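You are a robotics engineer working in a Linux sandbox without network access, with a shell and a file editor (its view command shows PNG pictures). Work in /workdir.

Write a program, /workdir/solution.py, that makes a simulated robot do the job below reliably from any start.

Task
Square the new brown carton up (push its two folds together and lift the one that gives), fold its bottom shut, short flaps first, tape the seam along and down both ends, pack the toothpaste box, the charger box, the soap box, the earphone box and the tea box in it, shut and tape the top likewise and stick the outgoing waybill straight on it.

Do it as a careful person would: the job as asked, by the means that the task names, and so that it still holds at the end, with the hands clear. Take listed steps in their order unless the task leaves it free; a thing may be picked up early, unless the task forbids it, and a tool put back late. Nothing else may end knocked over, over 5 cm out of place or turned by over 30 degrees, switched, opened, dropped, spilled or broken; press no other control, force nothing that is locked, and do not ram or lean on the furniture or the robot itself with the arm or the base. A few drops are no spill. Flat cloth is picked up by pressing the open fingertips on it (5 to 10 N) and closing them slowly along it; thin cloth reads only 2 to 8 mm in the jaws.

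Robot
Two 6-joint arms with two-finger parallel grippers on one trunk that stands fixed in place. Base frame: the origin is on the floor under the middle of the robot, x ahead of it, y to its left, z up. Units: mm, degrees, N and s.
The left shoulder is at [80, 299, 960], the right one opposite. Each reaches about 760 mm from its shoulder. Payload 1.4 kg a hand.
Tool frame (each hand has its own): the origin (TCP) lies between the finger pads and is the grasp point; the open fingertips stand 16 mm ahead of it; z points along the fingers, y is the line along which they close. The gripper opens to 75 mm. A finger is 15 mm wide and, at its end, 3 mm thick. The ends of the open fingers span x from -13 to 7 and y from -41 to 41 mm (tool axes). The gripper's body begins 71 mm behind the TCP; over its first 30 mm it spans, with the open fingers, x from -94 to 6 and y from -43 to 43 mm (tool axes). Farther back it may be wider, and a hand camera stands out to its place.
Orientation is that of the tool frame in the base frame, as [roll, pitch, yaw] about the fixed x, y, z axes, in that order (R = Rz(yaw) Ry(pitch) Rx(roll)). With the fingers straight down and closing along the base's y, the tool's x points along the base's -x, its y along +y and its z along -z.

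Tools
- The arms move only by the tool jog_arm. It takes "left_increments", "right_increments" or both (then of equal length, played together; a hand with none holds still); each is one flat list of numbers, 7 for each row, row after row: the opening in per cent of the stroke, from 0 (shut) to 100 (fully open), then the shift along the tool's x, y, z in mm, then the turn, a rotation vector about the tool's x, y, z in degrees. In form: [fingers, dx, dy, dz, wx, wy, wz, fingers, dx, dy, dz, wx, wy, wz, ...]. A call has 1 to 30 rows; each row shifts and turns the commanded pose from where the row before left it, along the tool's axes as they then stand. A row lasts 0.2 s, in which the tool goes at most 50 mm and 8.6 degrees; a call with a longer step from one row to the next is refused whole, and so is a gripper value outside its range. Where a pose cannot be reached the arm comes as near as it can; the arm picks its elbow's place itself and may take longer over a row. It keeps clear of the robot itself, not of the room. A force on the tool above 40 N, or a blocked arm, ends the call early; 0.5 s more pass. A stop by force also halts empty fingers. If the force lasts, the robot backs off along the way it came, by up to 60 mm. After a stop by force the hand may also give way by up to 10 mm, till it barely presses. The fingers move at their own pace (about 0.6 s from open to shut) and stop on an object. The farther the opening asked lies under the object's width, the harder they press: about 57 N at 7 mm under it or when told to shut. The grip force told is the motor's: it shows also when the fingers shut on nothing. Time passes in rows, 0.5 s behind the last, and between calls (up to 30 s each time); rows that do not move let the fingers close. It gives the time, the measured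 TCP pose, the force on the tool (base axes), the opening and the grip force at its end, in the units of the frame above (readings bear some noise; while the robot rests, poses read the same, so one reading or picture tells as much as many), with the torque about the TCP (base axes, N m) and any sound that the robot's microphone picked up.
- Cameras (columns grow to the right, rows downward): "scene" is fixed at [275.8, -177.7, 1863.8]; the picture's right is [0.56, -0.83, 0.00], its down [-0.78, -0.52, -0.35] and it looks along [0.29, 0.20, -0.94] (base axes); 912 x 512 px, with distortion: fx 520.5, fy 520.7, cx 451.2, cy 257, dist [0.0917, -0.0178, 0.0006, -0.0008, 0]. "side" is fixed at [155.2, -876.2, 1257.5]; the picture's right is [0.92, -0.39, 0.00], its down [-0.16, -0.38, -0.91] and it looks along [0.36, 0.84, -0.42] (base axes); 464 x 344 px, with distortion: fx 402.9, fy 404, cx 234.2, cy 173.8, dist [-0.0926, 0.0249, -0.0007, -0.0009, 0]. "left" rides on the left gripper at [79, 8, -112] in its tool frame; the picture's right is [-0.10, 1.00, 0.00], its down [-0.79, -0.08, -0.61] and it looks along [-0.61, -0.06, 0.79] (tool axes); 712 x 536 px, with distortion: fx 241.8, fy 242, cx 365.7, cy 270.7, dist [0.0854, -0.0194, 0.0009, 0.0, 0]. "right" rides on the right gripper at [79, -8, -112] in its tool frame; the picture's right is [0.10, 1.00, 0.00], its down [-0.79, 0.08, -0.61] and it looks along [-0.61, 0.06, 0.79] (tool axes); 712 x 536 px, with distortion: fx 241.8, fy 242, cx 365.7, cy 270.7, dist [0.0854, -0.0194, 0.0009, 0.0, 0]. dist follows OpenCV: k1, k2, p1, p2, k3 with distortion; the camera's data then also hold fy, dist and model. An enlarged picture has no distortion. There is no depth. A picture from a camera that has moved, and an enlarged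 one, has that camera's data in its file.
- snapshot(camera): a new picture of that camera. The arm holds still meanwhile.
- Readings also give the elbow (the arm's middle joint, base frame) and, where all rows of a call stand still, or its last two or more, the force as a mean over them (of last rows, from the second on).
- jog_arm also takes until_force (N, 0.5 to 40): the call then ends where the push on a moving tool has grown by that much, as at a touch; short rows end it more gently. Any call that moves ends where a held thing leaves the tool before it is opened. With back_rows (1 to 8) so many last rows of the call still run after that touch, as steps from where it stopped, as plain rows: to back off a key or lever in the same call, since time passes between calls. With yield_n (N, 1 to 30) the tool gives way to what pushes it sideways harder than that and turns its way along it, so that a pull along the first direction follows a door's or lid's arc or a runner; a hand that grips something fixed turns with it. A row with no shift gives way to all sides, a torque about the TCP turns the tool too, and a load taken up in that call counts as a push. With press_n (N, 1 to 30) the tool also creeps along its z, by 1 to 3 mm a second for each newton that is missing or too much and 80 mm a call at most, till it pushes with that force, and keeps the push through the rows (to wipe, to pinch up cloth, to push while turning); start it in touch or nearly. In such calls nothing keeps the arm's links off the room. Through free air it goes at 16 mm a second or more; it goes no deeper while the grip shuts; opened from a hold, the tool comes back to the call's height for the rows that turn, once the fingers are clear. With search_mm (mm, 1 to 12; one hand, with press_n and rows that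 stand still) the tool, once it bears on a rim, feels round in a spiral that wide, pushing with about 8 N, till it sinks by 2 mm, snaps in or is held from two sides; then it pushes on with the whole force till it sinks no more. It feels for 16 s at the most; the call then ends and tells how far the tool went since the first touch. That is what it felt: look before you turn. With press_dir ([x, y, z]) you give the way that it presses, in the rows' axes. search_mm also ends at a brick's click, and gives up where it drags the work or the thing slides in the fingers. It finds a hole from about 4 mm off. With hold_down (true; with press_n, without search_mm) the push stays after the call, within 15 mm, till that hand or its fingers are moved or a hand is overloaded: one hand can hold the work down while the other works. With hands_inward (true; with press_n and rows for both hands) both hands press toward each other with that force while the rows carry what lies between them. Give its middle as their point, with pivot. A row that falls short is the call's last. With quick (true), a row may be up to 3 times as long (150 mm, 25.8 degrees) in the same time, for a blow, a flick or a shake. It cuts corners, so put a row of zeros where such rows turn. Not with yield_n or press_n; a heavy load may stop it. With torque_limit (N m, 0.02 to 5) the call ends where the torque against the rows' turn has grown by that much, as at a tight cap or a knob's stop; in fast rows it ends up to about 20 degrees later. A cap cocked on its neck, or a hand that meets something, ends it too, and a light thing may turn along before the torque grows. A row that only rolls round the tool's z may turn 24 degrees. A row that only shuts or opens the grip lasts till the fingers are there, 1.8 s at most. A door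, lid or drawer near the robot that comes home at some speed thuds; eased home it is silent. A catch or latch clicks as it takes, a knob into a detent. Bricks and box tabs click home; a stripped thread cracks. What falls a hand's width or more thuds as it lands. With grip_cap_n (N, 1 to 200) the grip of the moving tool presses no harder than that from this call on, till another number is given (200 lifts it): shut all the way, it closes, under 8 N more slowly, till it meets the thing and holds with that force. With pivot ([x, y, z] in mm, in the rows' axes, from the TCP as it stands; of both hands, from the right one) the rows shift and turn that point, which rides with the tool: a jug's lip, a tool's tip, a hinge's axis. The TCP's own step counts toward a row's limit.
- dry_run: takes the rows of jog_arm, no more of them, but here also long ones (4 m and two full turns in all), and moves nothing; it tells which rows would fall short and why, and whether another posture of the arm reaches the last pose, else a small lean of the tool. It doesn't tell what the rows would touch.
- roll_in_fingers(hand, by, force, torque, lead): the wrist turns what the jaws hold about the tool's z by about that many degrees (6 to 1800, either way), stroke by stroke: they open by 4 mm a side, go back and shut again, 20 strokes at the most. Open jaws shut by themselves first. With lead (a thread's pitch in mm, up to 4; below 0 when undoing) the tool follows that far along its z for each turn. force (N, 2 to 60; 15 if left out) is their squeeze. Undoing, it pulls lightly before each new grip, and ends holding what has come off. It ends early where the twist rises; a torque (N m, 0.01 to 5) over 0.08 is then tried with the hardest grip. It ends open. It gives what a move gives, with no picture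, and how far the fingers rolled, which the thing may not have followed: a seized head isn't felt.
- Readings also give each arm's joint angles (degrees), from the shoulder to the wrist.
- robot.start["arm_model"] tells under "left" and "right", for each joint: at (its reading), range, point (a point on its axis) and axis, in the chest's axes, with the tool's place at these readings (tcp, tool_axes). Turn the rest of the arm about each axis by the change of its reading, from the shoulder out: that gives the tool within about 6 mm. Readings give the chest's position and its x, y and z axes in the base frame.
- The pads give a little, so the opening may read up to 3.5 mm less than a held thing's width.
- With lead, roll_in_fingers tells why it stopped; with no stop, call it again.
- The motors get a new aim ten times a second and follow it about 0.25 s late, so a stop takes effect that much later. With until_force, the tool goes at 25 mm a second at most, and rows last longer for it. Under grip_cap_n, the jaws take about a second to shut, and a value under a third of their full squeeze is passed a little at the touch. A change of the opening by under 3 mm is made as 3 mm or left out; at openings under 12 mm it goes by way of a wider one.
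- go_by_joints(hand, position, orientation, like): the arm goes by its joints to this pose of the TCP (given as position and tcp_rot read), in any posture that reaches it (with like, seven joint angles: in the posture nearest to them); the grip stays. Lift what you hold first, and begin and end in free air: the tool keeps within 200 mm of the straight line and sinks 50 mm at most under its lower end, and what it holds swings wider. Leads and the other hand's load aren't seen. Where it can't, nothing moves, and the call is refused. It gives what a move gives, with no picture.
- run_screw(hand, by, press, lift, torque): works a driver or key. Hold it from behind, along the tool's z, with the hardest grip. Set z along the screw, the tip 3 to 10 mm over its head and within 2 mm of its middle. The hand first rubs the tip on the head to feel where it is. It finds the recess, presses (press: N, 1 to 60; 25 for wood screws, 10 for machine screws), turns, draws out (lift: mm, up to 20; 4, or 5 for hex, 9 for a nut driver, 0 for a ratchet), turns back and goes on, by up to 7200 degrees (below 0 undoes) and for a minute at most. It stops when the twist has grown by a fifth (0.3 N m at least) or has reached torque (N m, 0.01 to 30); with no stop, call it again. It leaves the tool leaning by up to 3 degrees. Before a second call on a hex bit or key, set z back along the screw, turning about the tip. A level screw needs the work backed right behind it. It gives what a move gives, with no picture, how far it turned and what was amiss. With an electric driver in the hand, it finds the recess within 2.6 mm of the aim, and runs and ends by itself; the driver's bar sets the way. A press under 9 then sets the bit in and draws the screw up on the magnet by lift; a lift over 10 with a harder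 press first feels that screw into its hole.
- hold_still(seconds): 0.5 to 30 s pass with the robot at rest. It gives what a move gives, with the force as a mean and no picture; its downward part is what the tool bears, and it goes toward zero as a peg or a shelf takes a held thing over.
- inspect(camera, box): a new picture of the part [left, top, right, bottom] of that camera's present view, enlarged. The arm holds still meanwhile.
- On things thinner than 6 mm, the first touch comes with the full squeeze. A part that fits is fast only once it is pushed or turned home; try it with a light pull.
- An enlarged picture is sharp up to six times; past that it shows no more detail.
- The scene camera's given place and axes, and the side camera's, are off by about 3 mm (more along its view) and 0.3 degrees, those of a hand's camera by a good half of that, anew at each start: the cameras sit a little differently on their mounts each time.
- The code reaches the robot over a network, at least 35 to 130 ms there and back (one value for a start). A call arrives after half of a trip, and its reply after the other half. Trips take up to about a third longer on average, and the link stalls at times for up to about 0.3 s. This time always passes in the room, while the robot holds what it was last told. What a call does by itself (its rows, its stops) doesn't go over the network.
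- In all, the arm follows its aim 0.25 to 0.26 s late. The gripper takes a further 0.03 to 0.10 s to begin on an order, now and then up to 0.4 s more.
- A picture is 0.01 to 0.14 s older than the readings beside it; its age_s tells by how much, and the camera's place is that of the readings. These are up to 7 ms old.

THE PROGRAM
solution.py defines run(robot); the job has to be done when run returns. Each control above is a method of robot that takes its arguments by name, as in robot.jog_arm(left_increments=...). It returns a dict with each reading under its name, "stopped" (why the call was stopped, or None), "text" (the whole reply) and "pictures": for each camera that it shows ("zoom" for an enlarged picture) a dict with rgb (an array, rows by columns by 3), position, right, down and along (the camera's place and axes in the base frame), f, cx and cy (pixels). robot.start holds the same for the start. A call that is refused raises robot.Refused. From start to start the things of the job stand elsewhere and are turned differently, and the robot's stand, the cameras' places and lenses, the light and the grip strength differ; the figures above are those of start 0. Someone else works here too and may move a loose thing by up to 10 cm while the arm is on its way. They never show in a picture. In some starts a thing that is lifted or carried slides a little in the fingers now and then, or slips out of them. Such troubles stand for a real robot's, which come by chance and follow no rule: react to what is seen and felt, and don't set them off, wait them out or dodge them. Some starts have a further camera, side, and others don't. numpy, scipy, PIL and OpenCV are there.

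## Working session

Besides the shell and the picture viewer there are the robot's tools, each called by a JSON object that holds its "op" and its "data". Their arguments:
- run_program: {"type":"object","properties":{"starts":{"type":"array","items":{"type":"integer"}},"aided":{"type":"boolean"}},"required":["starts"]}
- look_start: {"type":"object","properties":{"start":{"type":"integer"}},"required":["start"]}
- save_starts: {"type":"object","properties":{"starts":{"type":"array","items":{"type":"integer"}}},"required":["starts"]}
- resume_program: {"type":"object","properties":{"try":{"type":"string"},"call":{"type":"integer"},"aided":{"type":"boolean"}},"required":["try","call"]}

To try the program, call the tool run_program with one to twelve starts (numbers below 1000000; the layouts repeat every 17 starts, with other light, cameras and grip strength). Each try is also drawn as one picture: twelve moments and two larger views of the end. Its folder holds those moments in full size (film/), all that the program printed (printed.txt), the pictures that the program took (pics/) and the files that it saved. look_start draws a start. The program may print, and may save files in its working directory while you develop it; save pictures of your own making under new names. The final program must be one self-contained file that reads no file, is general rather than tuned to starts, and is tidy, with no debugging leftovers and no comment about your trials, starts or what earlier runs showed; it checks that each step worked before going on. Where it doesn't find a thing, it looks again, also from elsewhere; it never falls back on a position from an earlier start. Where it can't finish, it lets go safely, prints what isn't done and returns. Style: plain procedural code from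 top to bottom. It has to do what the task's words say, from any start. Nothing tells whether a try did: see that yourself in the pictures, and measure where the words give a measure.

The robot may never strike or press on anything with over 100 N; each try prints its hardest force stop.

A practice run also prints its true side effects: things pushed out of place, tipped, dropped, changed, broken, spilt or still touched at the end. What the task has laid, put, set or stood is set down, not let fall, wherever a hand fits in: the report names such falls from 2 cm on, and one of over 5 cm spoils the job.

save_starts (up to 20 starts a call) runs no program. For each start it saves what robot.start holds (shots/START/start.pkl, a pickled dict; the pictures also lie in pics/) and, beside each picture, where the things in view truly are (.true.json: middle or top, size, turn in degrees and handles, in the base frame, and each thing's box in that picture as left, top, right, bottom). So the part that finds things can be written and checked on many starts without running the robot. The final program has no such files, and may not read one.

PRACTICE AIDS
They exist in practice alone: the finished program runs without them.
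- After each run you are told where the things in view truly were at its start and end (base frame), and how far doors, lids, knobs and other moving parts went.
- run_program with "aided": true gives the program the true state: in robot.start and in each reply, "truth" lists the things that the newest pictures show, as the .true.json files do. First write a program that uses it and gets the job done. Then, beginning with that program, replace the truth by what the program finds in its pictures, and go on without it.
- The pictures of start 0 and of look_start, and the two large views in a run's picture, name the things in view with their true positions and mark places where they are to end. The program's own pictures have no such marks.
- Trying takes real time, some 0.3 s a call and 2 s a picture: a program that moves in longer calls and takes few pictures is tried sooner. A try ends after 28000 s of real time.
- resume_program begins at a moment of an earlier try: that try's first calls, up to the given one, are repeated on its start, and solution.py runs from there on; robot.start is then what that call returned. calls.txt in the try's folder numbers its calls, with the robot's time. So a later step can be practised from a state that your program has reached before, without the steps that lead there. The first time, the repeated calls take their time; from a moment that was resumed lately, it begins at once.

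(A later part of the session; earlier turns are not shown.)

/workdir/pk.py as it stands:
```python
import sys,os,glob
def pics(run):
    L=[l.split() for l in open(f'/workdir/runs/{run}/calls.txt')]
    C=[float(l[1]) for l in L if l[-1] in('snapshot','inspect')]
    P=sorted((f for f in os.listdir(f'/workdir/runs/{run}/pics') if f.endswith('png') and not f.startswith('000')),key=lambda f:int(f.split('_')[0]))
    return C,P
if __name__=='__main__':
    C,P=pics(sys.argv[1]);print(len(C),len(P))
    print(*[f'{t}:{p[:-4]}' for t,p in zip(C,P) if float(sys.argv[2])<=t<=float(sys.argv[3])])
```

```bash
cd /workdir && cat src/c_room.py src/d_see.py src/e_find.py
```

```text
# ---------------------------------------------------------------- the room

# A thing's parts: where they lie in its frame, their length, width and top, and their colour beside the table's.
# A box also has its ink: light or dark, and how long the two rows of its name are.
SHAPES = {
    'toothpaste box': [dict(at=(0, 0), size=(145, 40, 34), colour=(-0.42, 0.06, -0.1), ink=(1, 70, 62))],
    'charger box': [dict(at=(0, 0), size=(75, 52, 34), colour=(0.14, 0.08, 0.25), ink=(-1, 47, 48))],
    'soap box': [dict(at=(0, 0), size=(80, 52, 30), colour=(0.56, 0.24, -0.25), ink=(-1, 30, 35))],
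    'earphone box': [dict(at=(0, 0), size=(72, 50, 28), colour=(0.14, 0.09, -0.95), ink=(1, 29, 50))],
    'tea box': [dict(at=(0, 0), size=(68, 50, 40), colour=(-0.25, -0.28, -0.25), ink=(1, 31, 46))],
    'gun': [dict(at=(0, 0), size=(130, 22, 43), colour=(-0.22, 0.46, -0.4)),
            dict(at=(124.5, 27.4), size=(108, 108, 52), colour=(0.58, -0.5, -0.25), round=True),
            dict(at=(124.5, 27.4), size=(76, 76, 54), colour=(-0.2, 0.45, -0.35), round=True)],
    'feeder': [dict(at=(0, 0), size=(105, 118, 75), colour=(0.1, 0.17, -0.95)),
               dict(at=(-36, 0), size=(94, 60, 75), colour=(0.14, 0.08, 0.2))],
}
GUN_HEAD = dict(at=(160, -18), size=(168, 60, 52))
BOXES = [name for name in SHAPES if name.endswith('box')]
WEIGHTS = {'gun': (3.3, (115, 10, 23)), **{name: (0.7, (0, 0, 17)) for name in BOXES}}
THINGS = {}
PARKED = {hand: pose([200, 300 * SIDE[hand], 1010], lean()) for hand in HANDS}
ROOM = PLATFORM + [block([-50, 0, 1300], 0, [70, 70, 900]), block([60, 300, 920], 0, [100, 100, 160]),
                   block([60, -300, 920], 0, [100, 100, 160]), block([700, 0, TABLE - 50], 0, [1100, 3000, 100])]
ANYTHING = block([700, 0, TABLE], 0, [1100, 3000, 156])


def bulk(name, T):
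    """The blocks that a thing fills when it lies at T."""
    parts = SHAPES[name][:2] + [GUN_HEAD] * (name == 'gun')
    return [(xf(T, [*part['at'], part['size'][2] / 2]), T[:3, :3], np.array(part['size']) / 2) for part in parts]


def on_table(*but):
    return [part for name, T in THINGS.items() if name not in but for part in bulk(name, T)]


def surroundings(*but):
    """Everything that an arm has to keep clear of, but for the things named."""
    blocks = ROOM + STATE['walls'] + on_table(*but)
    return blocks if 'carton' in but else blocks + panels(STATE['carton'])


def apart(blocks, others):
    """How far upright blocks stay from other ones, seen from above; below zero where they overlap."""
    gaps = [1e3]
    for middle, turn, half in blocks:
        for other_middle, other_turn, other_half in others:
            ways = np.r_[turn.T[:2], other_turn.T[:2]]
            gaps.append((np.abs(ways @ (middle - other_middle)) - np.abs(ways @ turn) @ half - np.abs(ways @ other_turn) @ other_half).max())
    return min(gaps)


def room_for(blocks):
    return apart(blocks, on_table())


def choose(what, options, scores):
    """The best option; after a trouble, any one that is nearly as good."""
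    scores = np.asarray(scores, float)
    best = int(np.argmax(scores + 5 * np.random.random(len(scores)) * (scores > 0) * (STATE['retries'] > 0)))
    debug(what, round(scores[best]), options[best] if np.ndim(options[best]) < 2 else best) if 'enter' not in what else 0
    if scores[best] < -2:
        fail(f'no room to {what}')
    return options[best]


def free_hands():
    return [hand for hand in HANDS if not ARM[hand]['load']]


def park(hand, opening=None):
    travel(hand, PARKED[hand], surroundings(), opening)


def back_off(hand):
    """Opens fingers that pinch something, and draws them back and up as far as the arm can."""
    if np.linalg.norm(xf(ARM[hand]['aim'], TIP) - xf(PARKED[hand], TIP)) < 30:
        return
    if ARM[hand]['held'] is None and finger_gap(hand) > 1:
        fingers(4, **{hand: min(100, finger_gap(hand) / 0.75 + 25)})
    for step in (lambda T: T @ shift(z=-35), lambda T: shift(z=25) @ T):
        T = eased(hand, step(ARM[hand]['aim']))
        if rate(hand, [[T]], ROOM + STATE['walls'], finger_gap(hand), None, other_arm(hand))[0] > 0:
            follow(10, **{hand: T})


def bring(poses, opening):
    """Takes the hands to their poses, first the one whose place is the freer."""
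    room = {hand: clearance(hand, solve(hand, T), [], 40, None, other_arm(hand))[0] for hand, T in poses.items()}
    hands = sorted(poses, key=room.get, reverse=True)
    if room[hands[0]] < 15:
        park(other_hand(hands[0]))
    for hand in hands:
        travel(hand, poses[hand], surroundings(), opening[hand] if isinstance(opening, dict) else opening)
    settle(*poses)


# ---------------------------------------------------------------- pictures

CAMERA_AT = np.array([79.0, 0, -112])
SIGHT = unit(np.array([-0.26, 0, 1]))


def take_view(camera, picture):
    place = pose(picture['position'], np.array([picture['right'], picture['down'], picture['along']]).T)
    lens = np.array([[picture['f'], 0, picture['cx']], [0, picture.get('fy', picture['f']), picture['cy']], [0, 0, 1]])
    view = dict(camera=camera, rgb=picture['rgb'], lens=lens, dist=np.array(picture.get('dist', np.zeros(5)), float), place=place,
                arms=[as_obstacle(hand, joints(hand), finger_gap(hand), ARM[hand]['held']) for hand in HANDS if hand != camera])
    if camera in HANDS:
        view.update(q=joints(camera), gap=finger_gap(camera), place=inv(reading(camera)) @ place)
    return view


def look(camera, point=None, radius=200):
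    """A new picture; enlarged about a point, if one is given."""
    robot, whole = STATE['robot'], STATE['whole'].get(camera)
    if camera in HANDS:
        wait(0.6)
    if point is not None and whole is not None:
        whole = {**whole, 'q': joints(camera)} if camera in HANDS else whole
        size = np.array(whole['rgb'].shape[1::-1])
        half = radius * whole['lens'][0, 0] / np.linalg.norm(view_pose(whole)[:3, 3] - point) * size / size[1]
        middle = np.clip(project(whole, point)[0], half, size - half)
        if (half < size / 2).all():
            box = np.r_[middle - half, middle + half].astype(int).tolist()
            return take_view(camera, note(robot.inspect(camera=camera, box=box))['pictures']['zoom'])
    STATE['whole'][camera] = take_view(camera, note(robot.snapshot(camera=camera))['pictures'][camera])
    return STATE['whole'][camera]


def view_pose(view):
    if view['camera'] in HANDS:
        return tool_pose(view['camera'], view['q']) @ pose(ARM[view['camera']]['errors'][9:]) @ view['place']
    error = STATE['scene error']
    return pose(view['place'][:3, 3] + error[:3], from_vector(error[3:]) @ view['place'][:3, :3])


def project(view, points):
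    """The pixels at which points are seen; far outside the picture for those that lie beside or behind the camera."""
    x, y, z = xf(inv(view_pose(view)), np.reshape(points, (-1, 3))).T
    ahead = z > 0.5 * np.hypot(x, y)
    x, y = x / np.where(ahead, z, 1e9), y / np.where(ahead, z, 1e9)
    r, (k1, k2, p1, p2, _) = x * x + y * y, view['dist']
    grow = 1 + k1 * r + k2 * r * r
    flat = np.c_[x * grow + 2 * p1 * x * y + p2 * (r + 2 * x * x), y * grow + 2 * p2 * x * y + p1 * (r + 2 * y * y), np.ones(len(x))]
    return np.where(ahead[:, None], flat @ view['lens'][:2].T, -1e4)


def sight_lines(view, pixels):
    """The directions, in the camera's axes, in which these pixels look."""
    if len(pixels) == 0:
        return np.zeros((0, 3))
    flat = cv2.undistortPoints(np.array(pixels, float).reshape(-1, 1, 2), view['lens'], view['dist'])[:, 0]
    return unit(np.c_[flat, np.ones(len(flat))])


def sample(view, image, points, outside=0):
    """What an image that goes with this view shows at points in space, laid out in rows and columns."""
    pixels = project(view, points).reshape(points.shape[:2] + (2,)).astype('f4')
    return cv2.remap(image.astype('f4'), pixels, None, cv2.INTER_LINEAR, borderValue=(outside,) * 3)


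def grid(frame, xs, ys):
    return xf(frame, np.stack(np.meshgrid(xs, ys, [0.0], indexing='ij'), -1)[:, :, 0])


def table_colour(view, colour):
    """The commonest of the less red colours that are seen on the table, whatever the camera's cast."""
    points = grid(shift(z=TABLE), np.arange(330, 620, 6), np.arange(-500, 500, 6))
    shown, scene = unhidden(view, points) > 0.005, STATE['whole']['scene']
    if view['camera'] in HANDS:
        shown &= sample(scene, is_table(scene), points) > 0.5
    seen = sample(view, colour, points)[shown]
    seen = seen[seen[:, 2] > np.percentile(seen[:, 2], 90) - 1.2]
    seen = seen[np.abs(seen[:, 0] - np.percentile(seen[:, 0], 35)) < 0.12]
    alike = np.abs(seen[::8, None, :2] - seen[:, :2]).max(2) < 0.025
    return np.median(seen[alike[np.argmax(alike.sum(1))]], 0)


def tint(view):
    """For each pixel, how much redder, bluer and brighter it is than the table, as logarithms."""
    if 'tint' not in view:
        red, green, blue = np.log(cv2.GaussianBlur(view['rgb'].astype('f4'), (0, 0), 0.8) + 4).transpose(2, 0, 1)
        colour = np.dstack([red - green, blue - green, green])
        if view['camera'] not in STATE['table colour']:
            STATE['table colour'][view['camera']] = table_colour(view, colour)
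        view['tint'] = (colour - STATE['table colour'][view['camera']]).transpose(2, 0, 1)
    return view['tint']


def is_table(view, within=0.11):
    red, blue, light = tint(view)
    return (np.hypot(red, blue) < within) & (light > -1.1)


def is_brown(view):
    red, blue, light = tint(view)
    return (red > 0.18) & (blue < -0.08) & (np.abs(red - blue - 0.58) < 0.25) & (light > -1.6)


def disc(radius):
    return cv2.getStructuringElement(cv2.MORPH_ELLIPSE, (2 * radius + 1,) * 2)


def grow(mask, by):
    """Widens a mask by so many pixels, or narrows it."""
    return (cv2.dilate if by > 0 else cv2.erode)(mask.astype('u1'), disc(abs(by))) > 0


def patches(mask, least):
    """The connected parts of a mask that have at least so many pixels, the largest first."""
    _, labels, stats, _ = cv2.connectedComponentsWithStats(mask.astype('u1'), connectivity=4)
    return [labels == k for k in 1 + np.argsort(-stats[1:, 4]) if stats[k, 4] >= least]


def outline(view, inside, thing, most=160):
    """Sight lines along the border of `inside`, where it runs between the thing and the bare table."""
    table = np.any(patches(grow(is_table(view), -1), inside.size / 100) + [np.zeros_like(inside)], 0)
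    border = grow(inside, 1) & ~grow(inside, -1) & grow(table, 4) & grow(thing, 3)
    pixels = np.argwhere(border)[:, ::-1]
    return view, sight_lines(view, np.random.default_rng(0).permutation(pixels)[:most])


def ray_gaps(outlines, blocks):
    """By how much each sight line misses the blocks; below zero, how deep it runs through them."""
    places = [view_pose(view) for view, _ in outlines]
    origins = np.concatenate([np.tile(T[:3, 3], (len(lines), 1)) for T, (_, lines) in zip(places, outlines)])
    rays = np.concatenate([lines @ T[:3, :3].T for T, (_, lines) in zip(places, outlines)])
    middles, turns, halves = map(np.array, zip(*blocks))
    along, one, two = rays @ turns, [1, 2, 0], [2, 0, 1]
    reach = halves[:, None, one] * np.abs(along[..., two]) + halves[:, None, two] * np.abs(along[..., one])
    gaps = np.abs(np.cross((origins - middles[:, None]) @ turns, along)) - reach
    return (gaps / np.sqrt(np.maximum(1 - along ** 2, 1e-6))).max(2).min(0)


def fit(gaps, guess, leeway, scales=(12, 4, 1.5)):
    """The values near the guess that make the gaps small, outliers aside, and the gaps that remain."""
    guess, leeway = np.array(guess, float), np.array(leeway, float)

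    def errors(change, scale):
        miss = gaps(guess + change * leeway) / scale
        return np.r_[np.sign(miss) * np.sqrt(np.log1p(miss ** 2)) / 3, change]

    change = np.zeros(len(guess))
    for scale in scales:
        change = least_squares(errors, change, args=(scale,), ftol=1e-3, xtol=1e-3, max_nfev=15).x
    return guess + change * leeway, gaps(guess + change * leeway)


def viewpoints(hand, target, distances, blocks):
    """Hand poses, and their postures, that show the target from these distances."""
    turns = [lean(towards, tilt, towards - yaw) for towards in range(-180, 180, 30) for tilt in range(0, 61, 15)
             for yaw in range(-90, 91, 30) if tilt or not towards]
    poses = np.array([placed(target - distance * turn @ SIGHT, turn, CAMERA_AT) for turn in turns for distance in distances])
    poses = poses[(margin(posture(hand, poses)) > 10) & (poses[:, 0] @ np.r_[CAMERA_AT, 1] > min(target[0] - 90, 230))]
    if len(poses):
        poses = poses[clearance(hand, posture(hand, poses), blocks, 75, ARM[hand]['held'], other_arm(hand)) > 30]
    return poses, posture(hand, poses)


# ---------------------------------------------------------------- finding the things

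def flat_carton(x, y, seam):
    return set_down(carton(np.eye(4), 2.0), (x, y), rot(Z, seam) @ rot(X, -90))


def carton_outline(view, box, leeway):
    """The outline of the brown patches that lie where the carton is expected."""
    expected = np.zeros(view['rgb'].shape[:2], 'u1')
    things = [part for name, T in THINGS.items() for part in bulk(name, T)]
    for blocks, wider, value in ((panels(box), leeway, 1), (things, 8, 0)):
        for middle, turn, half in blocks:
            pixels = project(view, middle + (CUBE * (half + wider)) @ turn.T)
            if (pixels[:, 0] > -1e4).all():
                cv2.fillConvexPoly(expected, cv2.convexHull(pixels.astype('i4')), value)
    return outline(view, tint(view)[0] - tint(view)[1] > 0.28, is_brown(view) & (expected & beside_arms(view) > 0))


def spot_flat_carton(view):
    """Where the large brown sheet lies, and the heading of its length."""
    points = grid(shift(z=TABLE + 8), np.arange(100, 800, 4), np.arange(-450, 450, 4))
    brown = grow(grow(grow(sample(view, is_brown(view), points) > 0.5, 2), -14), 12)
    for patch in patches(brown, 2500)[:1]:
        (x, y), (a, b), angle = cv2.minAreaRect(points[patch][:, :2].astype('f4'))
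        spot = [x, y, (angle + 45) % 90 + 45]
        seen = [carton_outline(view, flat_carton(*spot), 50)]
        spot, gaps = fit(lambda p: ray_gaps(seen, panels(flat_carton(*p))), spot, [50, 50, 10], (25, 8, 3))
        if (np.abs(gaps) < 4).sum() > 70:
            return spot
    return None


def fit_carton(box, views, flaps, corner, leeway):
    """The carton near this one that best explains its outline in these views, and the share of the outline that it explains."""
    tilt = rot(Z, -seam_heading(box)) @ box['pose'][:3, :3]
    seen = [carton_outline(view, box, leeway + 30) for view in views]
    if len(seen[-1][1]) < 40:
        return 0, box

    def model(values):
        return set_down(with_folds({**box, 'corner': values[3]}, flaps, values[4:]), values[:2], rot(Z, values[2]) @ tilt)

    here, (view, lines) = box['pose'][:3, 3], seen[-1]
    rays, eye = lines @ view_pose(view)[:3, :3].T, view_pose(view)[:3, 3]
< truncated lines 307-366 >
... a view counts at each point: nothing where an arm is in the way, little where it looks askew."""
    T = view_pose(view)
    rays = unit(points - T[:3, 3])
    weight = sample(view, beside_arms(view), points) * rays[..., 2] ** 4
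    if view['camera'] in HANDS:
        x, y, z = np.moveaxis(rays @ (T @ inv(view['place']))[:3, :3], -1, 0)
        between = (np.abs(y) < (view['gap'] / 2 - 6) / 160 * np.hypot(x, z)) & (x > -1.3 * z)
        weight *= (x > -0.55 * z) | (np.abs(y) > (view['gap'] / 2 + 24) / 72 * np.abs(x)) | between
    else:
        weight *= points[..., 0] > 190
    return weight


def likeness(views, points, colour):
    """How much the views agree that this colour is seen at each point."""
    total, weights = 0, 0.05
    for view in views:
        weight = unhidden(view, points)
        seen = cv2.GaussianBlur(sample(view, tint(view).transpose(1, 2, 0), points), (0, 0), 1.2)
        spread = np.array([0.07, 0.06, 0.45]) + 0.3 * np.abs(colour)
        total, weights = total + weight * np.exp(-(((seen - colour) / spread) ** 2).sum(2) / 2), weights + weight
    return total / weights


def covers(part, points, margin=0):
    x, y = np.moveaxis(np.abs(points[..., :2] - part['at']), -1, 0)
    length, width = np.array(part['size'][:2]) / 2 + margin
    return np.hypot(x, y) < length if part.get('round') else (x < length) & (y < width)


def vacant(points, name, room):
    """The points that stay this far from the walls and from all things that are known for sure, but for the one named."""
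    blocks = STATE['walls'] + on_table(name, *STATE['doubted'])
    return np.all([(np.abs((points - middle) @ turn) > half + [room, room, 20]).any(2) for middle, turn, half in blocks], 0)


def colour_matches(name, views, middle, reach, yaws):
    """The free places, each with its likeliest headings, where a thing's colours are seen best with bare table round them, and how well."""
    parts = SHAPES[name]
    span = 4 * (max(abs(part['at'][0]) + part['size'][0] // 2 for part in parts) // 4 + 7)
    xs, ys = (np.arange(m - r - span, m + r + span, 4.0) for m, r in zip(middle, reach))
    maps = [likeness(views, grid(shift(z=TABLE + part['size'][2]), xs, ys), part['colour']) for part in parts]
    maps.append(likeness(views, grid(shift(z=TABLE + 15), xs, ys), np.zeros(3)))
    points = grid(shift(z=TABLE + 30), xs, ys)
    shown = 1 - 0.05 / (0.05 + sum(unhidden(view, points) for view in views))
    free = (np.abs(points[..., :2] - middle) <= reach).all(2)
    free &= vacant(points, name, 12) & (np.linalg.norm(points - JOINTS[HANDS[name not in BOXES]][0][0], axis=2) < 740)
    scores = []
    for yaw in yaws:
        local = grid(pose(np.zeros(3), rot(Z, -yaw)), *[np.arange(-span, span + 1, 4)] * 2)
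        masks = [covers(part, local, -4) & ~np.any([covers(top, local) for top in parts[k + 1:]] + [local[..., 2] > 0], 0)
                 for k, part in enumerate(parts)]
        masks.append(np.any([covers(part, local, 24) for part in parts], 0) & ~np.any([covers(part, local, 8) for part in parts], 0))
        means = [cv2.filter2D(image, -1, mask / mask.sum()) / (cv2.filter2D(shown, -1, mask / mask.sum()) + 0.1) ** 0.75
                 for image, mask in zip(maps, masks)]
        scores.append(free * np.prod(np.maximum(means, 0), 0) ** (1 / len(means)))
    scores, found = np.array(scores).reshape(len(yaws), -1), []
    points = points.reshape(-1, 3) - 30 * Z
    for _ in range(3):
        near = np.linalg.norm(points - points[np.argmax(scores.max(0))], axis=1) < 50
        there = scores * near
        found += [(there[k].max(), pose(points[np.argmax(there[k])], rot(Z, yaws[k]))) for k in np.argsort(-there.max(1))[:6]]
        scores -= there
    return found


def rim(part):
    """Points along the edge of a part's top, and the directions that lead outward there."""
    length, width, height = part['size']
    if part.get('round'):
        outward = np.array([rot(Z, angle) @ X for angle in range(0, 360, 10)])
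        points = outward * length / 2
    else:
        sides = [(s * X, Y, length, width) for s in (-1, 1)] + [(s * Y, X, width, length) for s in (-1, 1)]
        outward = np.repeat([side[0] for side in sides], 12, 0)
        points = np.array([out * far / 2 + t * along * wide for out, along, far, wide in sides for t in np.linspace(-0.44, 0.44, 12)])
    return points + [*part['at'], height], outward


NUDGES = [np.array([pose([step * x, step * y, 0], rot(Z, turn * w)) for x in range(-reach, reach + 1) for y in range(-reach, reach + 1) for w in range(-3, 4)])
          for step, turn, reach in ((2.5, 2.5, 6), (1.2, 1.2, 3), (0.5, 0.5, 3))]


def sharpen(parts, T, views):
    """Shifts and turns a pose until the edges of the parts' tops lie on edges in the pictures. Tells also how well they do."""
    points, outward = map(np.concatenate, zip(*map(rim, parts)))
    weights = np.array([unhidden(view, xf(T, points)[None])[0] for view in views])
    weights *= weights.mean(1, keepdims=True) ** 2
    weights /= weights.sum(0) + 0.1 * weights.max() + 1e-9
    shown = weights.sum(0).reshape(-1, 12).mean(1)
    for nudges, across in zip(NUDGES, (2.4, 1.6, 1.2)):
        tries = T @ nudges
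        sides = [(points + s * across * outward) @ tries[:, :3, :3].transpose(0, 2, 1) + tries[:, None, :3, 3] for s in (-1, 1)]
        edges = np.zeros(sides[0].shape[:2])
        for view, weight in zip(views, weights):
            if weight.mean() > 0.05:
                inside, outside = (sample(view, tint(view).transpose(1, 2, 0), side) for side in sides)
                edges += np.tanh(np.linalg.norm((inside - outside) * [6, 6, 2.5], axis=2)) * weight
        scores = np.sqrt(edges.reshape(len(tries), -1, 12).mean(2) * shown).mean(1) ** 2 / (shown.mean() + 0.05) ** 1.6
        T = tries[np.argmax(scores)]
    return scores.max(), T


def search(name, views, middle, reach, yaws):
    """The pose at which a thing's colours and edges are seen best, and how well."""
    matches = colour_matches(name, views, middle, reach, yaws)
    found = [(colour, *sharpen(SHAPES[name], T, views)) for colour, T in matches if colour >= 0.6 * matches[0][0]]
    colour, edges, T = max(found, key=lambda match: match[0] * match[1] ** 2)
    STATE['parts'] = colour, edges
    return np.sqrt(colour * edges), T


def printed(part, points):
    """How much ink lies on a box's top at these points: its name in two rows, and a stripe along one edge."""
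    _, upper, lower = part['ink']
    x, y = 2 * np.abs(points[..., 0]), points[..., 1] / part['size'][1]
    return 0.7 * ((x < upper) & (np.abs(y - 0.16) < 0.16) | (x < lower) & (np.abs(y + 0.19) < 0.07)) + (y < -0.39)


def match_print(name, view, T, reach, turns, step):
    """How well a box's print is seen at best within reach of T, and at which pose."""
    part = SHAPES[name][0]
    span = int(np.hypot(*part['size'][:2]) / 2 / step) + 1
    shifts, inner, outer = (step * np.arange(-n, n + 1) for n in (int(reach / step), span, int(reach / step) + span))
    points = grid(T @ shift(z=part['size'][2]), outer, outer)
    red, blue, light = sample(view, tint(view).transpose(1, 2, 0), points).transpose(2, 0, 1)
    strokes = cv2.morphologyEx(part['ink'][0] * (light + (red + blue) / 3), cv2.MORPH_TOPHAT, disc(int(7 / step)))
    shown = (unhidden(view, points) > 0.003) & vacant(points, name, -6)
    image = shown * cv2.GaussianBlur(np.sqrt(strokes + 0.03), (0, 0), 1.8 / step)
    hue = shown * np.exp(-((red - part['colour'][0]) ** 2 + (blue - part['colour'][1]) ** 2) / 0.08)
    best = -1, T
    for turn in turns:
        local = grid(pose(np.zeros(3), rot(Z, -turn)), inner, inner)
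        mask = covers(part, local, -1).astype('f4')
        ink = mask * cv2.GaussianBlur(printed(part, local).astype('f4'), (0, 0), 1.8 / step)
        sums = [cv2.matchTemplate(a.astype('f4'), b, cv2.TM_CCORR) / mask.sum() for a, b in (
            (shown, mask), (image, mask), (image ** 2, mask), (shown, ink), (shown, ink ** 2), (image, ink), (hue, mask))]
        seen, seen_square, inked, inked_square, both, hued = np.array(sums[1:]) / (sums[0] + 1e-3)
        scores = (both - seen * inked) / np.sqrt((seen_square - seen ** 2 + 0.0005) * (inked_square - inked ** 2 + 0.002))
        scores *= np.clip(0.5 + 1.5 * hued, 0, 1) * np.sqrt(np.clip(sums[0] / 0.9, 0, 1))
        i, j = np.unravel_index(np.argmax(scores), scores.shape)
        if scores[i, j] > best[0]:
            best = scores[i, j], T @ pose([shifts[i], shifts[j], 0], rot(Z, turn))
    return best


def by_colour(view, T):
    """The box whose colour is most like that of a top which lies at T."""
    points = grid(T @ shift(z=33), np.arange(-30, 31, 2), np.arange(-16, 17, 2))
    weights = unhidden(view, points)
    colour = np.median(sample(view, tint(view).transpose(1, 2, 0), points)[weights >= min(weights.max(), 0.003)], 0)
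    return min(BOXES, key=lambda name: np.abs(colour - SHAPES[name][0]['colour']) @ [1, 1, 0.4])


def search_table(name, views):
    return search(name, views, (STATE['front'] + 270, 0), (300, 620), range(-90, 90, 12) if name in BOXES else range(-120, 121, 12))


def search_print(name, views):
    """Where on the boxes' side of the table a box's print is seen best. Unlike its colour, that shows in a shadow too."""
    middle = pose([STATE['front'] + 270, STATE['left'] - 330, TABLE])
    return max((match_print(name, view, middle, 330, range(0, 360, 8), 2.5) for view in views), key=lambda match: match[0])


def unknown_things(near):
    """What the arms keep clear of while they do not know what stands on the table."""
    return ROOM + [ANYTHING, block([near + 500, 0, TABLE], 0, [500, 3000, 560]),
                   block([500, 650, 1000], 0, [1500, 300, 1000]), block([100, 500, 1021], 0, [300, 110, 50])]


def calibrate(views, spot):
    """Finds the errors of the arms and of the scene camera with which all views agree on the flat carton."""
    def gaps(values):
        STATE['scene error'], ARM['left']['errors'], ARM['right']['errors'] = np.split(values[3:], [6, 18])
        return ray_gaps(seen, panels(flat_carton(*values[:3])))

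    start = np.r_[spot, np.zeros(30)]
    leeway = np.r_[30, 30, 5, [3] * 3, [0.3] * 3, ([1.0] * 6 + [2.5] * 3 + [2, 2, 3]) * 2]
    seen = [carton_outline(view, flat_carton(*spot), 45) for view in views]
    values, left = fit(gaps, start, leeway, (25, 8, 3, 1.5))
    if np.median(np.abs(left)) > 3:
        fail('the cameras do not agree on where the carton lies')
    for hand in HANDS:
        ARM[hand]['aim'] = tool_pose(hand, ARM[hand]['q'])
    return values[:3]


def find_room(views):
    """Finds the table's front edge, the wall with the door on the left, and the card that stands behind the carton."""
    xs, ys = np.arange(100, 1100, 4), np.arange(-500, 700, 4)
    points = grid(shift(z=TABLE), xs, ys)
    bare = grow(grow(likeness(views, points, np.zeros(3)) > 0.3, -2), 2)
    front = xs[np.argmax(bare.sum(1) > 40)]
    left = ys[::-1][np.argmax(bare[(xs > front) & (xs < front + 600)].sum(0)[::-1] > 25)]
    STATE.update(front=front, left=left)
    STATE['walls'] = [block([500, left + 150, 1000], 0, [1500, 300, 1000]), block([front - 130, left, 1021], 0, [260, 120, 50])]
    x, y = STATE['carton']['pose'][:2, 3]
    solid = grow(grow(~bare & (points[..., 0] > x + 200) & (np.abs(points[..., 1] - y) < 420), -12), 12)
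    foot = np.c_[xs[np.argmax(solid, 0)], ys][solid.any(0)]
    near, slope = np.median(foot[np.abs(foot[:, 1] - y) < 100, 0]), 0
    (near, slope), gaps = fit(lambda p: foot[:, 0] - p[0] - p[1] * (foot[:, 1] - y), [near, slope], [100, 0.3], (20, 6))
    foot = foot[np.abs(gaps) < 15]
    card = pose(np.r_[(foot[0] + foot[-1]) / 2, TABLE], rot(Z, -np.degrees(np.arctan(slope))) @ rot(Y, 30))
    STATE['walls'].append((xf(card, [50, 0, 170]), card[:3, :3], np.array([50, np.linalg.norm(foot[-1] - foot[0]) / 2 + 10, 170])))


def tour(hand, middle, blocks):
    """Pictures of the flat carton from postures that differ as much as they can."""
    poses, q = viewpoints(hand, middle, (280, 330, 400), blocks)
    chosen = [int(np.argmax(margin(q)))]
    for _ in range(6):
        chosen.append(int(np.argmax(np.linalg.norm((q[:, None] - q[chosen]) * [2, 1.5, 1.5, 1, 1, 0.6], axis=2).min(1))))
    views = []
    for k in sorted(chosen, key=lambda k: q[k, 5]):
        travel(hand, poses[k], blocks)
        views.append(look(hand))
    return views


def look_from(hand, target, distances, blocks, choice=0):
    """A picture of the target from as straight above as the arm easily gets, or from a lesser choice of place."""
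    poses, q = viewpoints(hand, target, distances, blocks)
    if len(poses) == 0:
        return []
    steep = -(poses[:, :3, :3] @ SIGHT)[:, 2]
    order = np.argsort(np.abs(q - ARM[hand]['q']).max(1) / 300 - steep - np.minimum(margin(q), 25) / 200)
    travel(hand, poses[order[7 * choice % len(order)]], blocks)
    return [look(hand)]


def look_round(views, blocks):
    """Adds pictures from the hands of those parts of the table that the arms hid from the scene camera."""
    points = grid(shift(z=TABLE + 35), STATE['front'] + np.arange(-20, 460, 10), np.arange(-540, STATE['left'] - 30, 10))
    tried = np.zeros(points.shape[:2], bool)
    for _ in range(7):
        unseen = (np.max([unhidden(view, points) for view in views], 0) < 0.5) & ~tried
        depth = cv2.distanceTransform(np.pad(unseen, 1).astype('u1'), cv2.DIST_L2, 3)[1:-1, 1:-1]
        if depth.max() < 2.9:
            break
        target = points.reshape(-1, 3)[np.argmax(depth)]
        tried |= np.linalg.norm(points - target, axis=2) < 50
        views += look_from(HANDS[int(target[1] < 0)], target, (340, 290), blocks + [ANYTHING])


def survey():
    """Calibrates arms and cameras on the flat carton, and finds everything on the table."""
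    for hand in HANDS:
        travel(hand, PARKED[hand], unknown_things(330), 100)
    for _ in range(3):
        whole = look('scene')
        spot = spot_flat_carton(whole)
        if spot is not None:
            break
    else:
        fail('the flat carton is not to be seen')
    blocks, middle = unknown_things(spot[0]), np.r_[spot[:2], TABLE]
    close, wide = [look('scene', middle, 240)], [whole]
    for hand in HANDS:
        close += tour(hand, middle, blocks)
        travel(hand, PARKED[hand], blocks)
    STATE['carton'] = flat_carton(*calibrate(close, spot))
    find_room(wide + close)
    look_round(wide, ROOM + STATE['walls'])
    find_room(wide + close)
    scores, STATE['doubted'] = {}, []
    for name in sorted(SHAPES, key=lambda name: name == 'charger box'):
        scores[name], THINGS[name] = search_table(name, wide)
    debug('survey', *[round(score, 2) for score in scores.values()])
    STATE['doubted'] = [name for name in SHAPES if name in BOXES or scores[name] < 0.5]
    while STATE['doubted']:
        find_thing(STATE['doubted'][0], HANDS[STATE['doubted'][0] not in BOXES])
        del STATE['doubted'][0]
    for hand in HANDS:
        park(hand)
```

```bash
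cd /workdir && python pk.py 158_start241 1050 1400 | fold -w 220; grep -n -B2 -A2 "hold_still" runs/158_start241/calls.txt | head -5
```

```text
298 298
1053.0:719_left 1053.2:720_scene 1059.6:727_left 1065.2:733_left 1094.3:746_left 1102.1:749_left 1102.2:750_scene 1106.8:755_left 1114.2:763_left 1162.5:796_zoom 1166.8:799_left 1169.3:802_left 1186.8:811_left 1191.0:813
_scene 1194.1:816_left 1197.1:819_right 1202.1:822_right 1208.4:825_left 1210.9:828_left 1215.5:831_left 1215.7:832_scene 1222.1:839_left 1232.8:848_left 1236.7:850_scene 1239.9:853_left 1242.1:856_right 1246.3:859_right
 1252.7:862_left 1262.1:866_left 1262.2:867_scene 1268.7:874_left 1279.2:883_left 1283.1:885_scene 1286.4:888_left 1290.6:891_right 1296.5:894_left 1299.7:896_scene 1302.9:899_left 1305.0:902_right 1309.2:905_right 1314.
0:908_left 1321.9:911_left 1322.0:912_scene 1327.7:918_left 1338.7:927_left 1342.7:929_scene 1345.9:932_left 1350.1:935_right 1355.7:938_left 1358.9:940_scene 1362.2:943_left 1364.4:946_right 1368.6:949_right 1373.5:952_
left 1381.3:955_left 1381.5:956_scene 1387.9:963_left 1398.6:972_left
4-4 3.5 s inspect
5-5 7.4 s jog_arm
6:6 8.6 s hold_still
7-7 8.7 s snapshot
8-8 10.1 s jog_arm
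```

```bash
cd /workdir && cat src/b_arm.py
```

```text
# ---------------------------------------------------------------- the arms' model

LOW = np.array([-148.0, -88, 28, -88, 2, -118])
HIGH = np.array([173.0, 118, 170, 88, 178, 118])
UPRIGHT = np.array([0.0, 0, 90, 0, 90, 0])
STIFFNESS = np.radians([80.0, 80, 80, 10, 10, 10])      # N m per degree
FRICTION = np.array([0.22, 0.78, 0.62, 0.72, 0.5, 0.4])  # degrees by which a joint trails
MOST_LAG = np.array([9.0, 9, 9, 15.5, 20, 20])          # degrees; much more, and the robot takes the arm for blocked
TIP = np.array([-3.0, 0, 16])


def joint_lines(hand):
    s, y = SIDE[hand], 300 * SIDE[hand]
    points = np.array([[60, y, 960], [80, y, 960], [80, y, 1224], [325, y, 1284], [399, y, 1284], [434.3, y, 1284]])
    lines = np.array([[0, 0, -s], [0, 1, 0], [0, 1, 0], [0, 1, 0], [0, 0, s], [-s, 0, 0]])
    cross = np.array([np.cross(a, np.eye(3)).T for a in lines])
    return points, lines, cross, pose([565.3, y, 1240], rot(Y, 90))


JOINTS = {hand: joint_lines(hand) for hand in HANDS}


def links(hand, q):
    """How each link has moved from the upright posture, and the tool's pose; q may be many."""
    points, _, cross, tool = JOINTS[hand]
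    t = np.radians(np.asarray(q) - UPRIGHT)[..., None, None]
    M = np.zeros(t.shape[:-2] + (4, 4))
    M[..., :3, :3] = np.eye(3) + np.sin(t) * cross + (1 - np.cos(t)) * (cross @ cross)
    M[..., :3, 3] = points - (M[..., :3, :3] @ points[:, :, None])[..., 0]
    M[..., 3, 3] = 1
    for j in range(1, 6):
        M[..., j, :, :] = M[..., j - 1, :, :] @ M[..., j, :, :]
    return M, M[..., 5, :, :] @ tool


def levers(hand, q):
    """The tool's pose, and a point on each joint's axis and its direction."""
    points, lines = JOINTS[hand][:2]
    M, T = links(hand, q)
    return T, (M[:, :3, :3] @ points[:, :, None])[..., 0] + M[:, :3, 3], (M[:, :3, :3] @ lines[:, :, None])[..., 0]


def torques(hand, q, loads):
    """Joint torques with which points of the tool exert these forces."""
    T, points, lines = levers(hand, q)
    return sum((np.sum(lines * np.cross(xf(T, at) - points, force), 1) / 1000 for force, at in loads), np.zeros(6))


def tool_pose(hand, q, errors=None):
    """Where the tool truly is at these joint readings, given the arm's calibrated errors."""
    errors = ARM[hand]['errors'] if errors is None else errors
    T, _, lines = levers(hand, q + errors[:6])
    return pose(T[:3, 3], from_vector(errors[6:9] @ lines[3:]) @ T[:3, :3])


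def posture(hand, T):
    """The joint angles at which an ideal arm has its tool at T; T may be many. Out of reach, the elbow is straight."""
    side, R = SIDE[hand], T[..., :3, :3]
    x, y, z = np.moveaxis(T[..., :3, 3] + R @ [-44, 0, -166.3] - [60, 300 * side, 960], -1, 0)
    swing = np.arctan2(y, x)[..., None]
    ahead = np.cos(swing) * R[..., 0, :] + np.sin(swing) * R[..., 1, :]
    across = np.cos(swing) * R[..., 1, :] - np.sin(swing) * R[..., 0, :]
    pitch = wrap(np.degrees(np.arctan2(-R[..., 2, 2], ahead[..., 2])) - 45) + 45
    out, up = np.hypot(x, y) - 20 - 74 * cos(pitch), z + 74 * sin(pitch)
    bend = np.degrees(np.arccos(np.clip((out ** 2 + up ** 2 - 264 ** 2 - 252.24 ** 2) / (2 * 264 * 252.24), -1, 1)))
    shoulder = np.degrees(np.arctan2(out, up) - np.arctan2(252.24 * sin(bend), 264 + 252.24 * cos(bend)))
    return np.stack([-side * np.degrees(swing[..., 0]), shoulder, bend + 13.76, pitch - shoulder - bend + 76.24,
                     90 + side * np.degrees(np.arcsin(np.clip(across[..., 2], -1, 1))),
                     -side * np.degrees(np.arctan2(across[..., 0], across[..., 1]))], -1)


def solve(hand, T):
    """The joint readings that truly bring the tool to T."""
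    ideal = T
    for _ in range(3):
        q = posture(hand, ideal) - ARM[hand]['errors'][:6]
        ideal = pose(T[:3, 3], links(hand, q + ARM[hand]['errors'][:6])[1][:3, :3] @ tool_pose(hand, q)[:3, :3].T @ T[:3, :3])
    return q


def margin(q):
    """How far the joints stay from their limits; q may be many."""
    return np.minimum(q - LOW, HIGH - q).min(-1)


def eased(hand, T, tip=TIP):
    """The pose T, with the fingers leaned away from the shoulder about their tips as far as the wrist needs; T may be many."""
    poses, angles = np.reshape(T, (-1, 4, 4)), np.arange(0, 25, 3)
    tips = poses[:, :3] @ np.r_[tip, 1]
    pivots = unit(np.cross(tips - JOINTS[hand][0][0], Z))
    tries = np.array([poses] * len(angles))
    tries[..., :3, :3] = [from_vector(pivots * angle) @ poses[:, :3, :3] for angle in angles]
    tries[..., :3, 3] = tips - tries[..., :3, :3] @ tip
    best = np.argmax(np.minimum(margin(posture(hand, tries)), 14) - angles[:, None] / 20, 0)
    return tries[best, np.arange(len(poses))].reshape(np.shape(T))


def reaching(hand, T):
    """The joint readings for T. At a joint's limit the fingers lean a little away from the shoulder."""
    point = ARM[hand]['point']
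    pivot = np.cross(xf(T, point) - JOINTS[hand][0][0], Z)
    for angle in range(9):
        q = solve(hand, placed(xf(T, point), rot(pivot, angle) @ T[:3, :3], point))
        if margin(q) > 0:
            return q
    return solve(hand, T)


def lifted(hand, by, T=None):
    """The pose so far above T, or else above the hand's present aim."""
    return eased(hand, shift(z=by) @ (ARM[hand]['aim'] if T is None else T))


# ---------------------------------------------------------------- keeping clear

PLATFORM = [block([21, 0, 798], 0, [300, 900, 100]), block([6, 0, 813], 0, [300, 900, 100])]


def hand_balls(gap):
    """Balls (x, y, z, radius in the tool frame) that fill the fingers, the gripper, its camera and the wrist."""
    balls = [(x, y, z, 22) for x in (-74, -44, -14) for y in (-24, 24) for z in (-92, -116)]
    balls += [(x, y, z, 9) for x in (-87, -1) for y in (-36, 36) for z in (-78, -96)]
    balls += [(79, 0, -118, 22), (50, 0, -122, 12), (20, 0, -126, 12), (-44, 0, -140, 38), (-44, 0, -170, 42)]
    for z in (12, 0, -14, -28, -44, -60):
        r = max(4, 1.5 + 0.13 * (16 - z))
        for x in np.arange(7 - r, r - 13 - 0.9 * (12 - z), -1.7 * r):
            balls += [(x, side * (gap / 2 + r - 2), z, r) for side in (-1, 1)]
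    return np.array(balls, float)


def arm_balls(hand, q, gap, held=None):
    """For each posture the balls' middles, then their radii, and the leeway that the fingertips get."""
    M, T = links(hand, np.atleast_2d(q))
    tool = hand_balls(gap) if held is None else np.r_[hand_balls(gap), held]
    points = JOINTS[hand][0]
    parts = [(T, tool[:, :3]), (M[:, 3], points[4:5] + 64 * Z), (M[:, 2], np.linspace(points[2], points[3], 6)),
             (M[:, 1], np.linspace(points[1], points[2], 5)[2:4])]
    middles = np.concatenate([p @ F[:, :3, :3].transpose(0, 2, 1) + F[:, None, :3, 3] for F, p in parts], 1)
    leeway = np.zeros(middles.shape[1])
    leeway[:len(hand_balls(gap))] = np.clip(34 - 0.45 * (16 - hand_balls(gap)[:, 2]), 0, None)
    return middles.astype('f4'), np.r_[tool[:, 3], 37, np.full(8, 42.0)], leeway


def as_obstacle(hand, q, gap, held=None):
    middles, radii, _ = arm_balls(hand, q, gap, held)
    keep = (radii > 11) | (np.arange(len(radii)) % 5 == 0)
    return middles[:, keep].reshape(-1, 3), np.tile(np.maximum(radii[keep], 10), len(middles))


def distances(points, blocks):
    far = np.full(points.shape[:2], 1e3, 'f4')
    for middle, turn, half in blocks:
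        x, y, z = np.abs((points - np.float32(middle)) @ np.float32(turn)).transpose(2, 0, 1) - np.float32(half)[:, None, None]
        outside = np.sqrt(np.maximum(x, 0) ** 2 + np.maximum(y, 0) ** 2 + np.maximum(z, 0) ** 2)
        far = np.minimum(far, outside + np.minimum(np.maximum(np.maximum(x, y), z), 0))
    return far


def clearance(hand, q, blocks, gap, held=None, other=None, working=False):
    """For each posture, how far the arm and what it holds stay from the blocks and the other arm.

    At work the fingertips may come nearer, though not to the robot's own platform.
    """
    middles, radii, leeway = arm_balls(hand, q, gap, held)
    far = distances(middles, blocks)
    if other is not None:
        squares = (middles ** 2).sum(2)[..., None] - 2 * middles @ other[0].T + (other[0] ** 2).sum(1)
        far = np.minimum(far, (np.sqrt(np.maximum(squares, 0)) - other[1]).min(2) - 15)
    if working:
        own = distances(middles, PLATFORM) - radii - 11
        return np.minimum(far - radii + leeway, np.maximum(own, own / 8)).min(1)
    return (far - radii).min(1)


def rate(hand, ways, blocks, gap, held=None, other=None):
    """For each way, a row of tool poses, the least of its joints' margin and its clearance."""
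    q = posture(hand, np.array(ways))
    score = 1.5 * margin(q).min(1)
    for k in range(q.shape[1]):
        good = score > -3
        if good.any():
            score[good] = np.minimum(score[good], clearance(hand, q[good, k], blocks, gap, held, other, True))
    return score


def other_hand(hand):
    return HANDS[hand == 'left']


def other_arm(hand):
    other = other_hand(hand)
    return as_obstacle(other, joints(other), finger_gap(other), ARM[other]['held'])


def route(hand, start, end, blocks, gap, room=28):
    """Postures from start to end between which the joints can move evenly without touching anything."""
    other, held = other_arm(hand), ARM[hand]['held']
    weights = np.array([7, 7, 6, 4, 3, 1.5])

    def far(q):
        return clearance(hand, q, blocks, gap, held, other)

    def length(step):
        return np.linalg.norm(step * weights, axis=-1)

    def free(a, b):
        q = np.linspace(a, b, int(length(b - a) / 15) + 2)
        need = np.minimum(ends[0] + 0.08 * length(q - start), ends[1] + 0.08 * length(q - end)) - 3
        return (far(q) >= np.minimum(room, need)).all()

    ends = far(np.array([start, end]))
    if free(start, end):
        return [start, end]
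    chance = np.random.default_rng(1)
    t = chance.random((600, 1))
    vias = start * (1 - t) + end * t + chance.normal(size=(600, 6)) * chance.uniform(4, 35, (600, 1))
    vias = np.clip(vias, LOW + 5, HIGH - 5)
    vias = vias[far(vias) > room]
    outward, inward = [], []
    for via in vias[np.argsort(length(vias - start) + length(vias - end))][:200]:
        out, home = free(start, via), free(via, end)
        if out and home:
            return [start, via, end]
        outward += [via] * bool(out)
        inward += [via] * bool(home)
    for a in outward[:14]:
        for b in inward[:14]:
            if free(a, b):
                return [start, a, b, end]
    return route(hand, start, end, blocks, gap, room / 2) if room > 10 else fail(f'no clear way for the {hand} arm')


# ---------------------------------------------------------------- moving

def note(reply):
    if 'left_position' in reply:
        STATE['reply'] = reply
    STATE['heard'] += [line for line in reply.get('text', '').split('\n') if line.startswith('heard')]
    return reply


def heard(sound, since):
    return any(sound in line for line in STATE['heard'][since:])


def reading(hand, reply=None):
    reply = reply or STATE['reply']
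    return pose(reply[hand + '_position'], Rotation.from_euler('xyz', reply[hand + '_tcp_rot'], degrees=True).as_matrix())


def joints(hand):
    return posture(hand, reading(hand))


def where(hand):
    return tool_pose(hand, joints(hand))


def finger_gap(hand):
    return STATE['reply'][hand + '_finger_gap']


def take_stock(hand):
    """Makes the place where the arm stands its aim, as the robot does after a stop."""
    ARM[hand].update(sent=reading(hand), q=joints(hand), aim=where(hand), force=np.zeros(3), way=np.zeros(6), trim=np.zeros(6), lag=np.zeros(6))


def begin(robot):
    STATE.update({'robot': robot, 'heard': [], 'whole': {}, 'table colour': {}, 'scene error': np.zeros(6), 'retries': 0, 'otherwise': [], 'walls': [], 'doubted': []})
    note(robot.start if 'left_position' in robot.start else robot.hold_still(seconds=0.5))
    for hand in HANDS:
        ARM[hand] = dict(errors=np.zeros(12), opening=100.0, point=TIP, weight=[], held=None, load=None)
        take_stock(hand)


def command(hand, q, force=np.zeros(3)):
    """The pose to ask of the soft arm so that it reaches q and exerts this force there, or as much of it as its joints allow."""
    arm = ARM[hand]
    arm['way'] = np.clip(arm['way'] + (q - arm['q']) / 0.15, -1, 1)
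    arm['q'], arm['force'] = q, force
    beyond = torques(hand, q, arm['weight']) / STIFFNESS + FRICTION * arm['way'] + arm['trim']
    give = torques(hand, q, [(force, arm['point'])]) / STIFFNESS
    beyond += give * np.clip((MOST_LAG - np.sign(give) * (arm['lag'] + beyond)) / (np.abs(give) + 1e-6), 0.7, 1).min()
    beyond = np.clip(beyond, np.minimum(0, -MOST_LAG - arm['lag']), np.maximum(0, MOST_LAG - arm['lag']))
    return links(hand, np.clip(q + beyond, LOW + 0.5, HIGH - 0.5))[1]


def cut_short(hands, reply):
    """Takes stock after a call that ended early. That is a trouble, unless the hands fell only a little short of their aims."""
    short = max(np.linalg.norm(off_aim(hand)) for hand in hands)
    debug('cut short:', round(short), reply['stopped'] or [line for line in reply['text'].split('\n') if 'out of reach' in line])
    for hand in hands:
        if not reply['stopped']:
            with suppress(STATE['robot'].Refused):
                note(STATE['robot'].go_by_joints(hand=hand, position=reply[hand + '_position'], orientation=reply[hand + '_tcp_rot']))
        take_stock(hand)
        if not reply['stopped']:
            ARM[hand]['sent'] = reading(hand, reply)
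    if reply['stopped'] or short > 30:
        fail(reply['stopped'] or 'an arm does not get where it should')


def send(tracks, openings=None, **options):
    """Plays rows of commanded poses, for one hand or both."""
    last = {hand: ARM[hand]['sent'] for hand in tracks}
    rows = []
    for k in range(len(next(iter(tracks.values())))):
        parts = int(max(rows_between(last[hand], tracks[hand][k], 49, 8.4) for hand in tracks)) + 1
        rows += [{hand: blend(last[hand], tracks[hand][k], (i + 1) / parts) for hand in tracks} for i in range(parts)]
        last = rows[-1]
    for hand, opening in (openings or {}).items():
        ARM[hand]['opening'] = float(opening)
    for first in range(0, len(rows), 30):
        increments = {hand + '_increments': [] for hand in tracks}
        for row in rows[first:first + 30]:
            for hand, T in row.items():
                step = inv(ARM[hand]['sent']) @ T
                increments[hand + '_increments'] += [ARM[hand]['opening'], *step[:3, 3].tolist(), *to_vector(step[:3, :3]).tolist()]
                ARM[hand]['sent'] = T
        reply = note(STATE['robot'].jog_arm(**increments, **options))
        if reply['stopped'] or 'out of reach' in reply['text']:
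            return cut_short(list(tracks), reply)
    for hand in tracks:
        ARM[hand]['lag'] = ARM[hand]['q'] - joints(hand)


def follow(step=25, turn=6, openings=None, **ways):
    """Moves the hands together in straight lines through their stations: poses, or (pose, force to exert)."""
    ways = {hand: way if isinstance(way, list) else [way] for hand, way in ways.items()}
    tracks = {hand: [] for hand in ways}
    for k in range(max(map(len, ways.values()))):
        goals = {hand: way[min(k, len(way) - 1)] for hand, way in ways.items()}
        goals = {hand: goal if isinstance(goal, tuple) else (goal, np.zeros(3)) for hand, goal in goals.items()}
        rows = int(max(max(rows_between(ARM[hand]['aim'], T, step, turn), np.linalg.norm(force - ARM[hand]['force']) * 4 / step)
                       for hand, (T, force) in goals.items())) + 1
        for hand, (T, force) in goals.items():
            arm = ARM[hand]
            before = arm['force']
            for t in np.arange(1, rows + 1) / rows:
                q = reaching(hand, blend(arm['aim'], T, t, arm['point']))
                if margin(q) < -4:
                    for moved in ways:
                        take_stock(moved)
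                    fail(f'the {hand} arm cannot reach {T[:3, 3].round()}')
                tracks[hand].append(command(hand, q, before * (1 - t) + np.asarray(force) * t))
            arm['aim'] = T
    send(tracks, openings)


def travel(hand, T, blocks, opening=None):
    """Takes the hand to T through free air, by a way that keeps clear of the blocks and the other arm."""
    arm = ARM[hand]
    end = reaching(hand, T)
    if margin(end) < -1:
        fail(f'the {hand} arm cannot reach {T[:3, 3].round()}')
    gap = max(finger_gap(hand), 0.75 * (opening or 0))
    way, track = route(hand, arm['q'], end, blocks, gap), []
    pace = (38, 6.5) if arm['held'] is None else (28, 5)
    arm['trim'] = arm['trim'] * bool(arm['weight'])
    for a, b in zip(way, way[1:]):
        q = np.linspace(a, b, 21)
        poses, care = links(hand, q)[1], 45 / np.clip(clearance(hand, q[1:], blocks, gap, arm['held']), 18, 45)
        rows = np.r_[0, np.cumsum(care * [rows_between(A, B, *pace) for A, B in zip(poses, poses[1:])])]
        track += [command(hand, a + (b - a) * t) for t in np.interp(np.linspace(0, rows[-1], int(rows[-1]) + 2)[1:], rows, np.linspace(0, 1, 21))]
    arm['aim'] = T
    send({hand: track}, None if opening is None else {hand: opening})


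def fingers(rows=3, **openings):
    send({hand: [ARM[hand]['sent']] * rows for hand in openings}, openings)


def off_aim(hand):
    """How far the hand's working point stands from where it should."""
    arm = ARM[hand]
    return xf(where(hand), arm['point']) - xf(arm['aim'], arm['point'])


def trim(hand, against=None, gain=1.0, turning=True):
    """Learns from the readings how far the arm stays off its aim, except along what it presses against."""
    arm = ARM[hand]
    free = arm['aim'] if turning else shift(*-off_aim(hand)) @ where(hand)
    free = free if against is None else pose(against * (off_aim(hand) @ against)) @ free
    arm['trim'] = np.clip(arm['trim'] + gain * (reaching(hand, free) - joints(hand)), -7, 7)


def relax(hand):
    ARM[hand]['trim'] = np.zeros(6)


def settle(*hands, within=1.5):
    """Corrects the hands, in free air, until they stand where they should. A joint that has to turn back overcomes its friction anew."""
    for back_gain in (0.3, -0.5, -0.5, -0.5):
        off = [hand for hand in hands if np.linalg.norm(off_aim(hand)) > within]
        if not off:
            return
        for hand in off:
            arm = ARM[hand]
            error = reaching(hand, arm['aim']) - joints(hand)
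            way = np.where(np.abs(error) > 0.12, np.sign(error), arm['way'])
            trim(hand, gain=np.where(way * arm['way'] < 0, back_gain, 1))
            arm['way'] = way
        send({hand: [command(hand, ARM[hand]['q'], ARM[hand]['force'])] for hand in off})


def touch_down(**poses):
    """Lowers the hands towards these poses until their tips bear on something. Tells how much higher than expected that is."""
    follow(6, **{hand: shift(z=7) @ T for hand, T in poses.items()})
    free, found = {hand: STATE['reply'][hand + '_contact_force'][2] for hand in poses}, {}
    for height in np.arange(4, -18, -3):
        follow(4, **{hand: shift(z=height) @ T for hand, T in poses.items() if hand not in found})
        for hand in set(poses) - set(found):
            if STATE['reply'][hand + '_contact_force'][2] > min(free[hand], 6) + 5.5:
                found[hand] = height + off_aim(hand)[2] + 1
        if len(found) == len(poses):
            debug('  touch', {hand: round(found[hand], 1) for hand in poses})
            return found
    return fail('the fingertips meet nothing')


def wait(seconds):
    note(STATE['robot'].hold_still(seconds=seconds))
```

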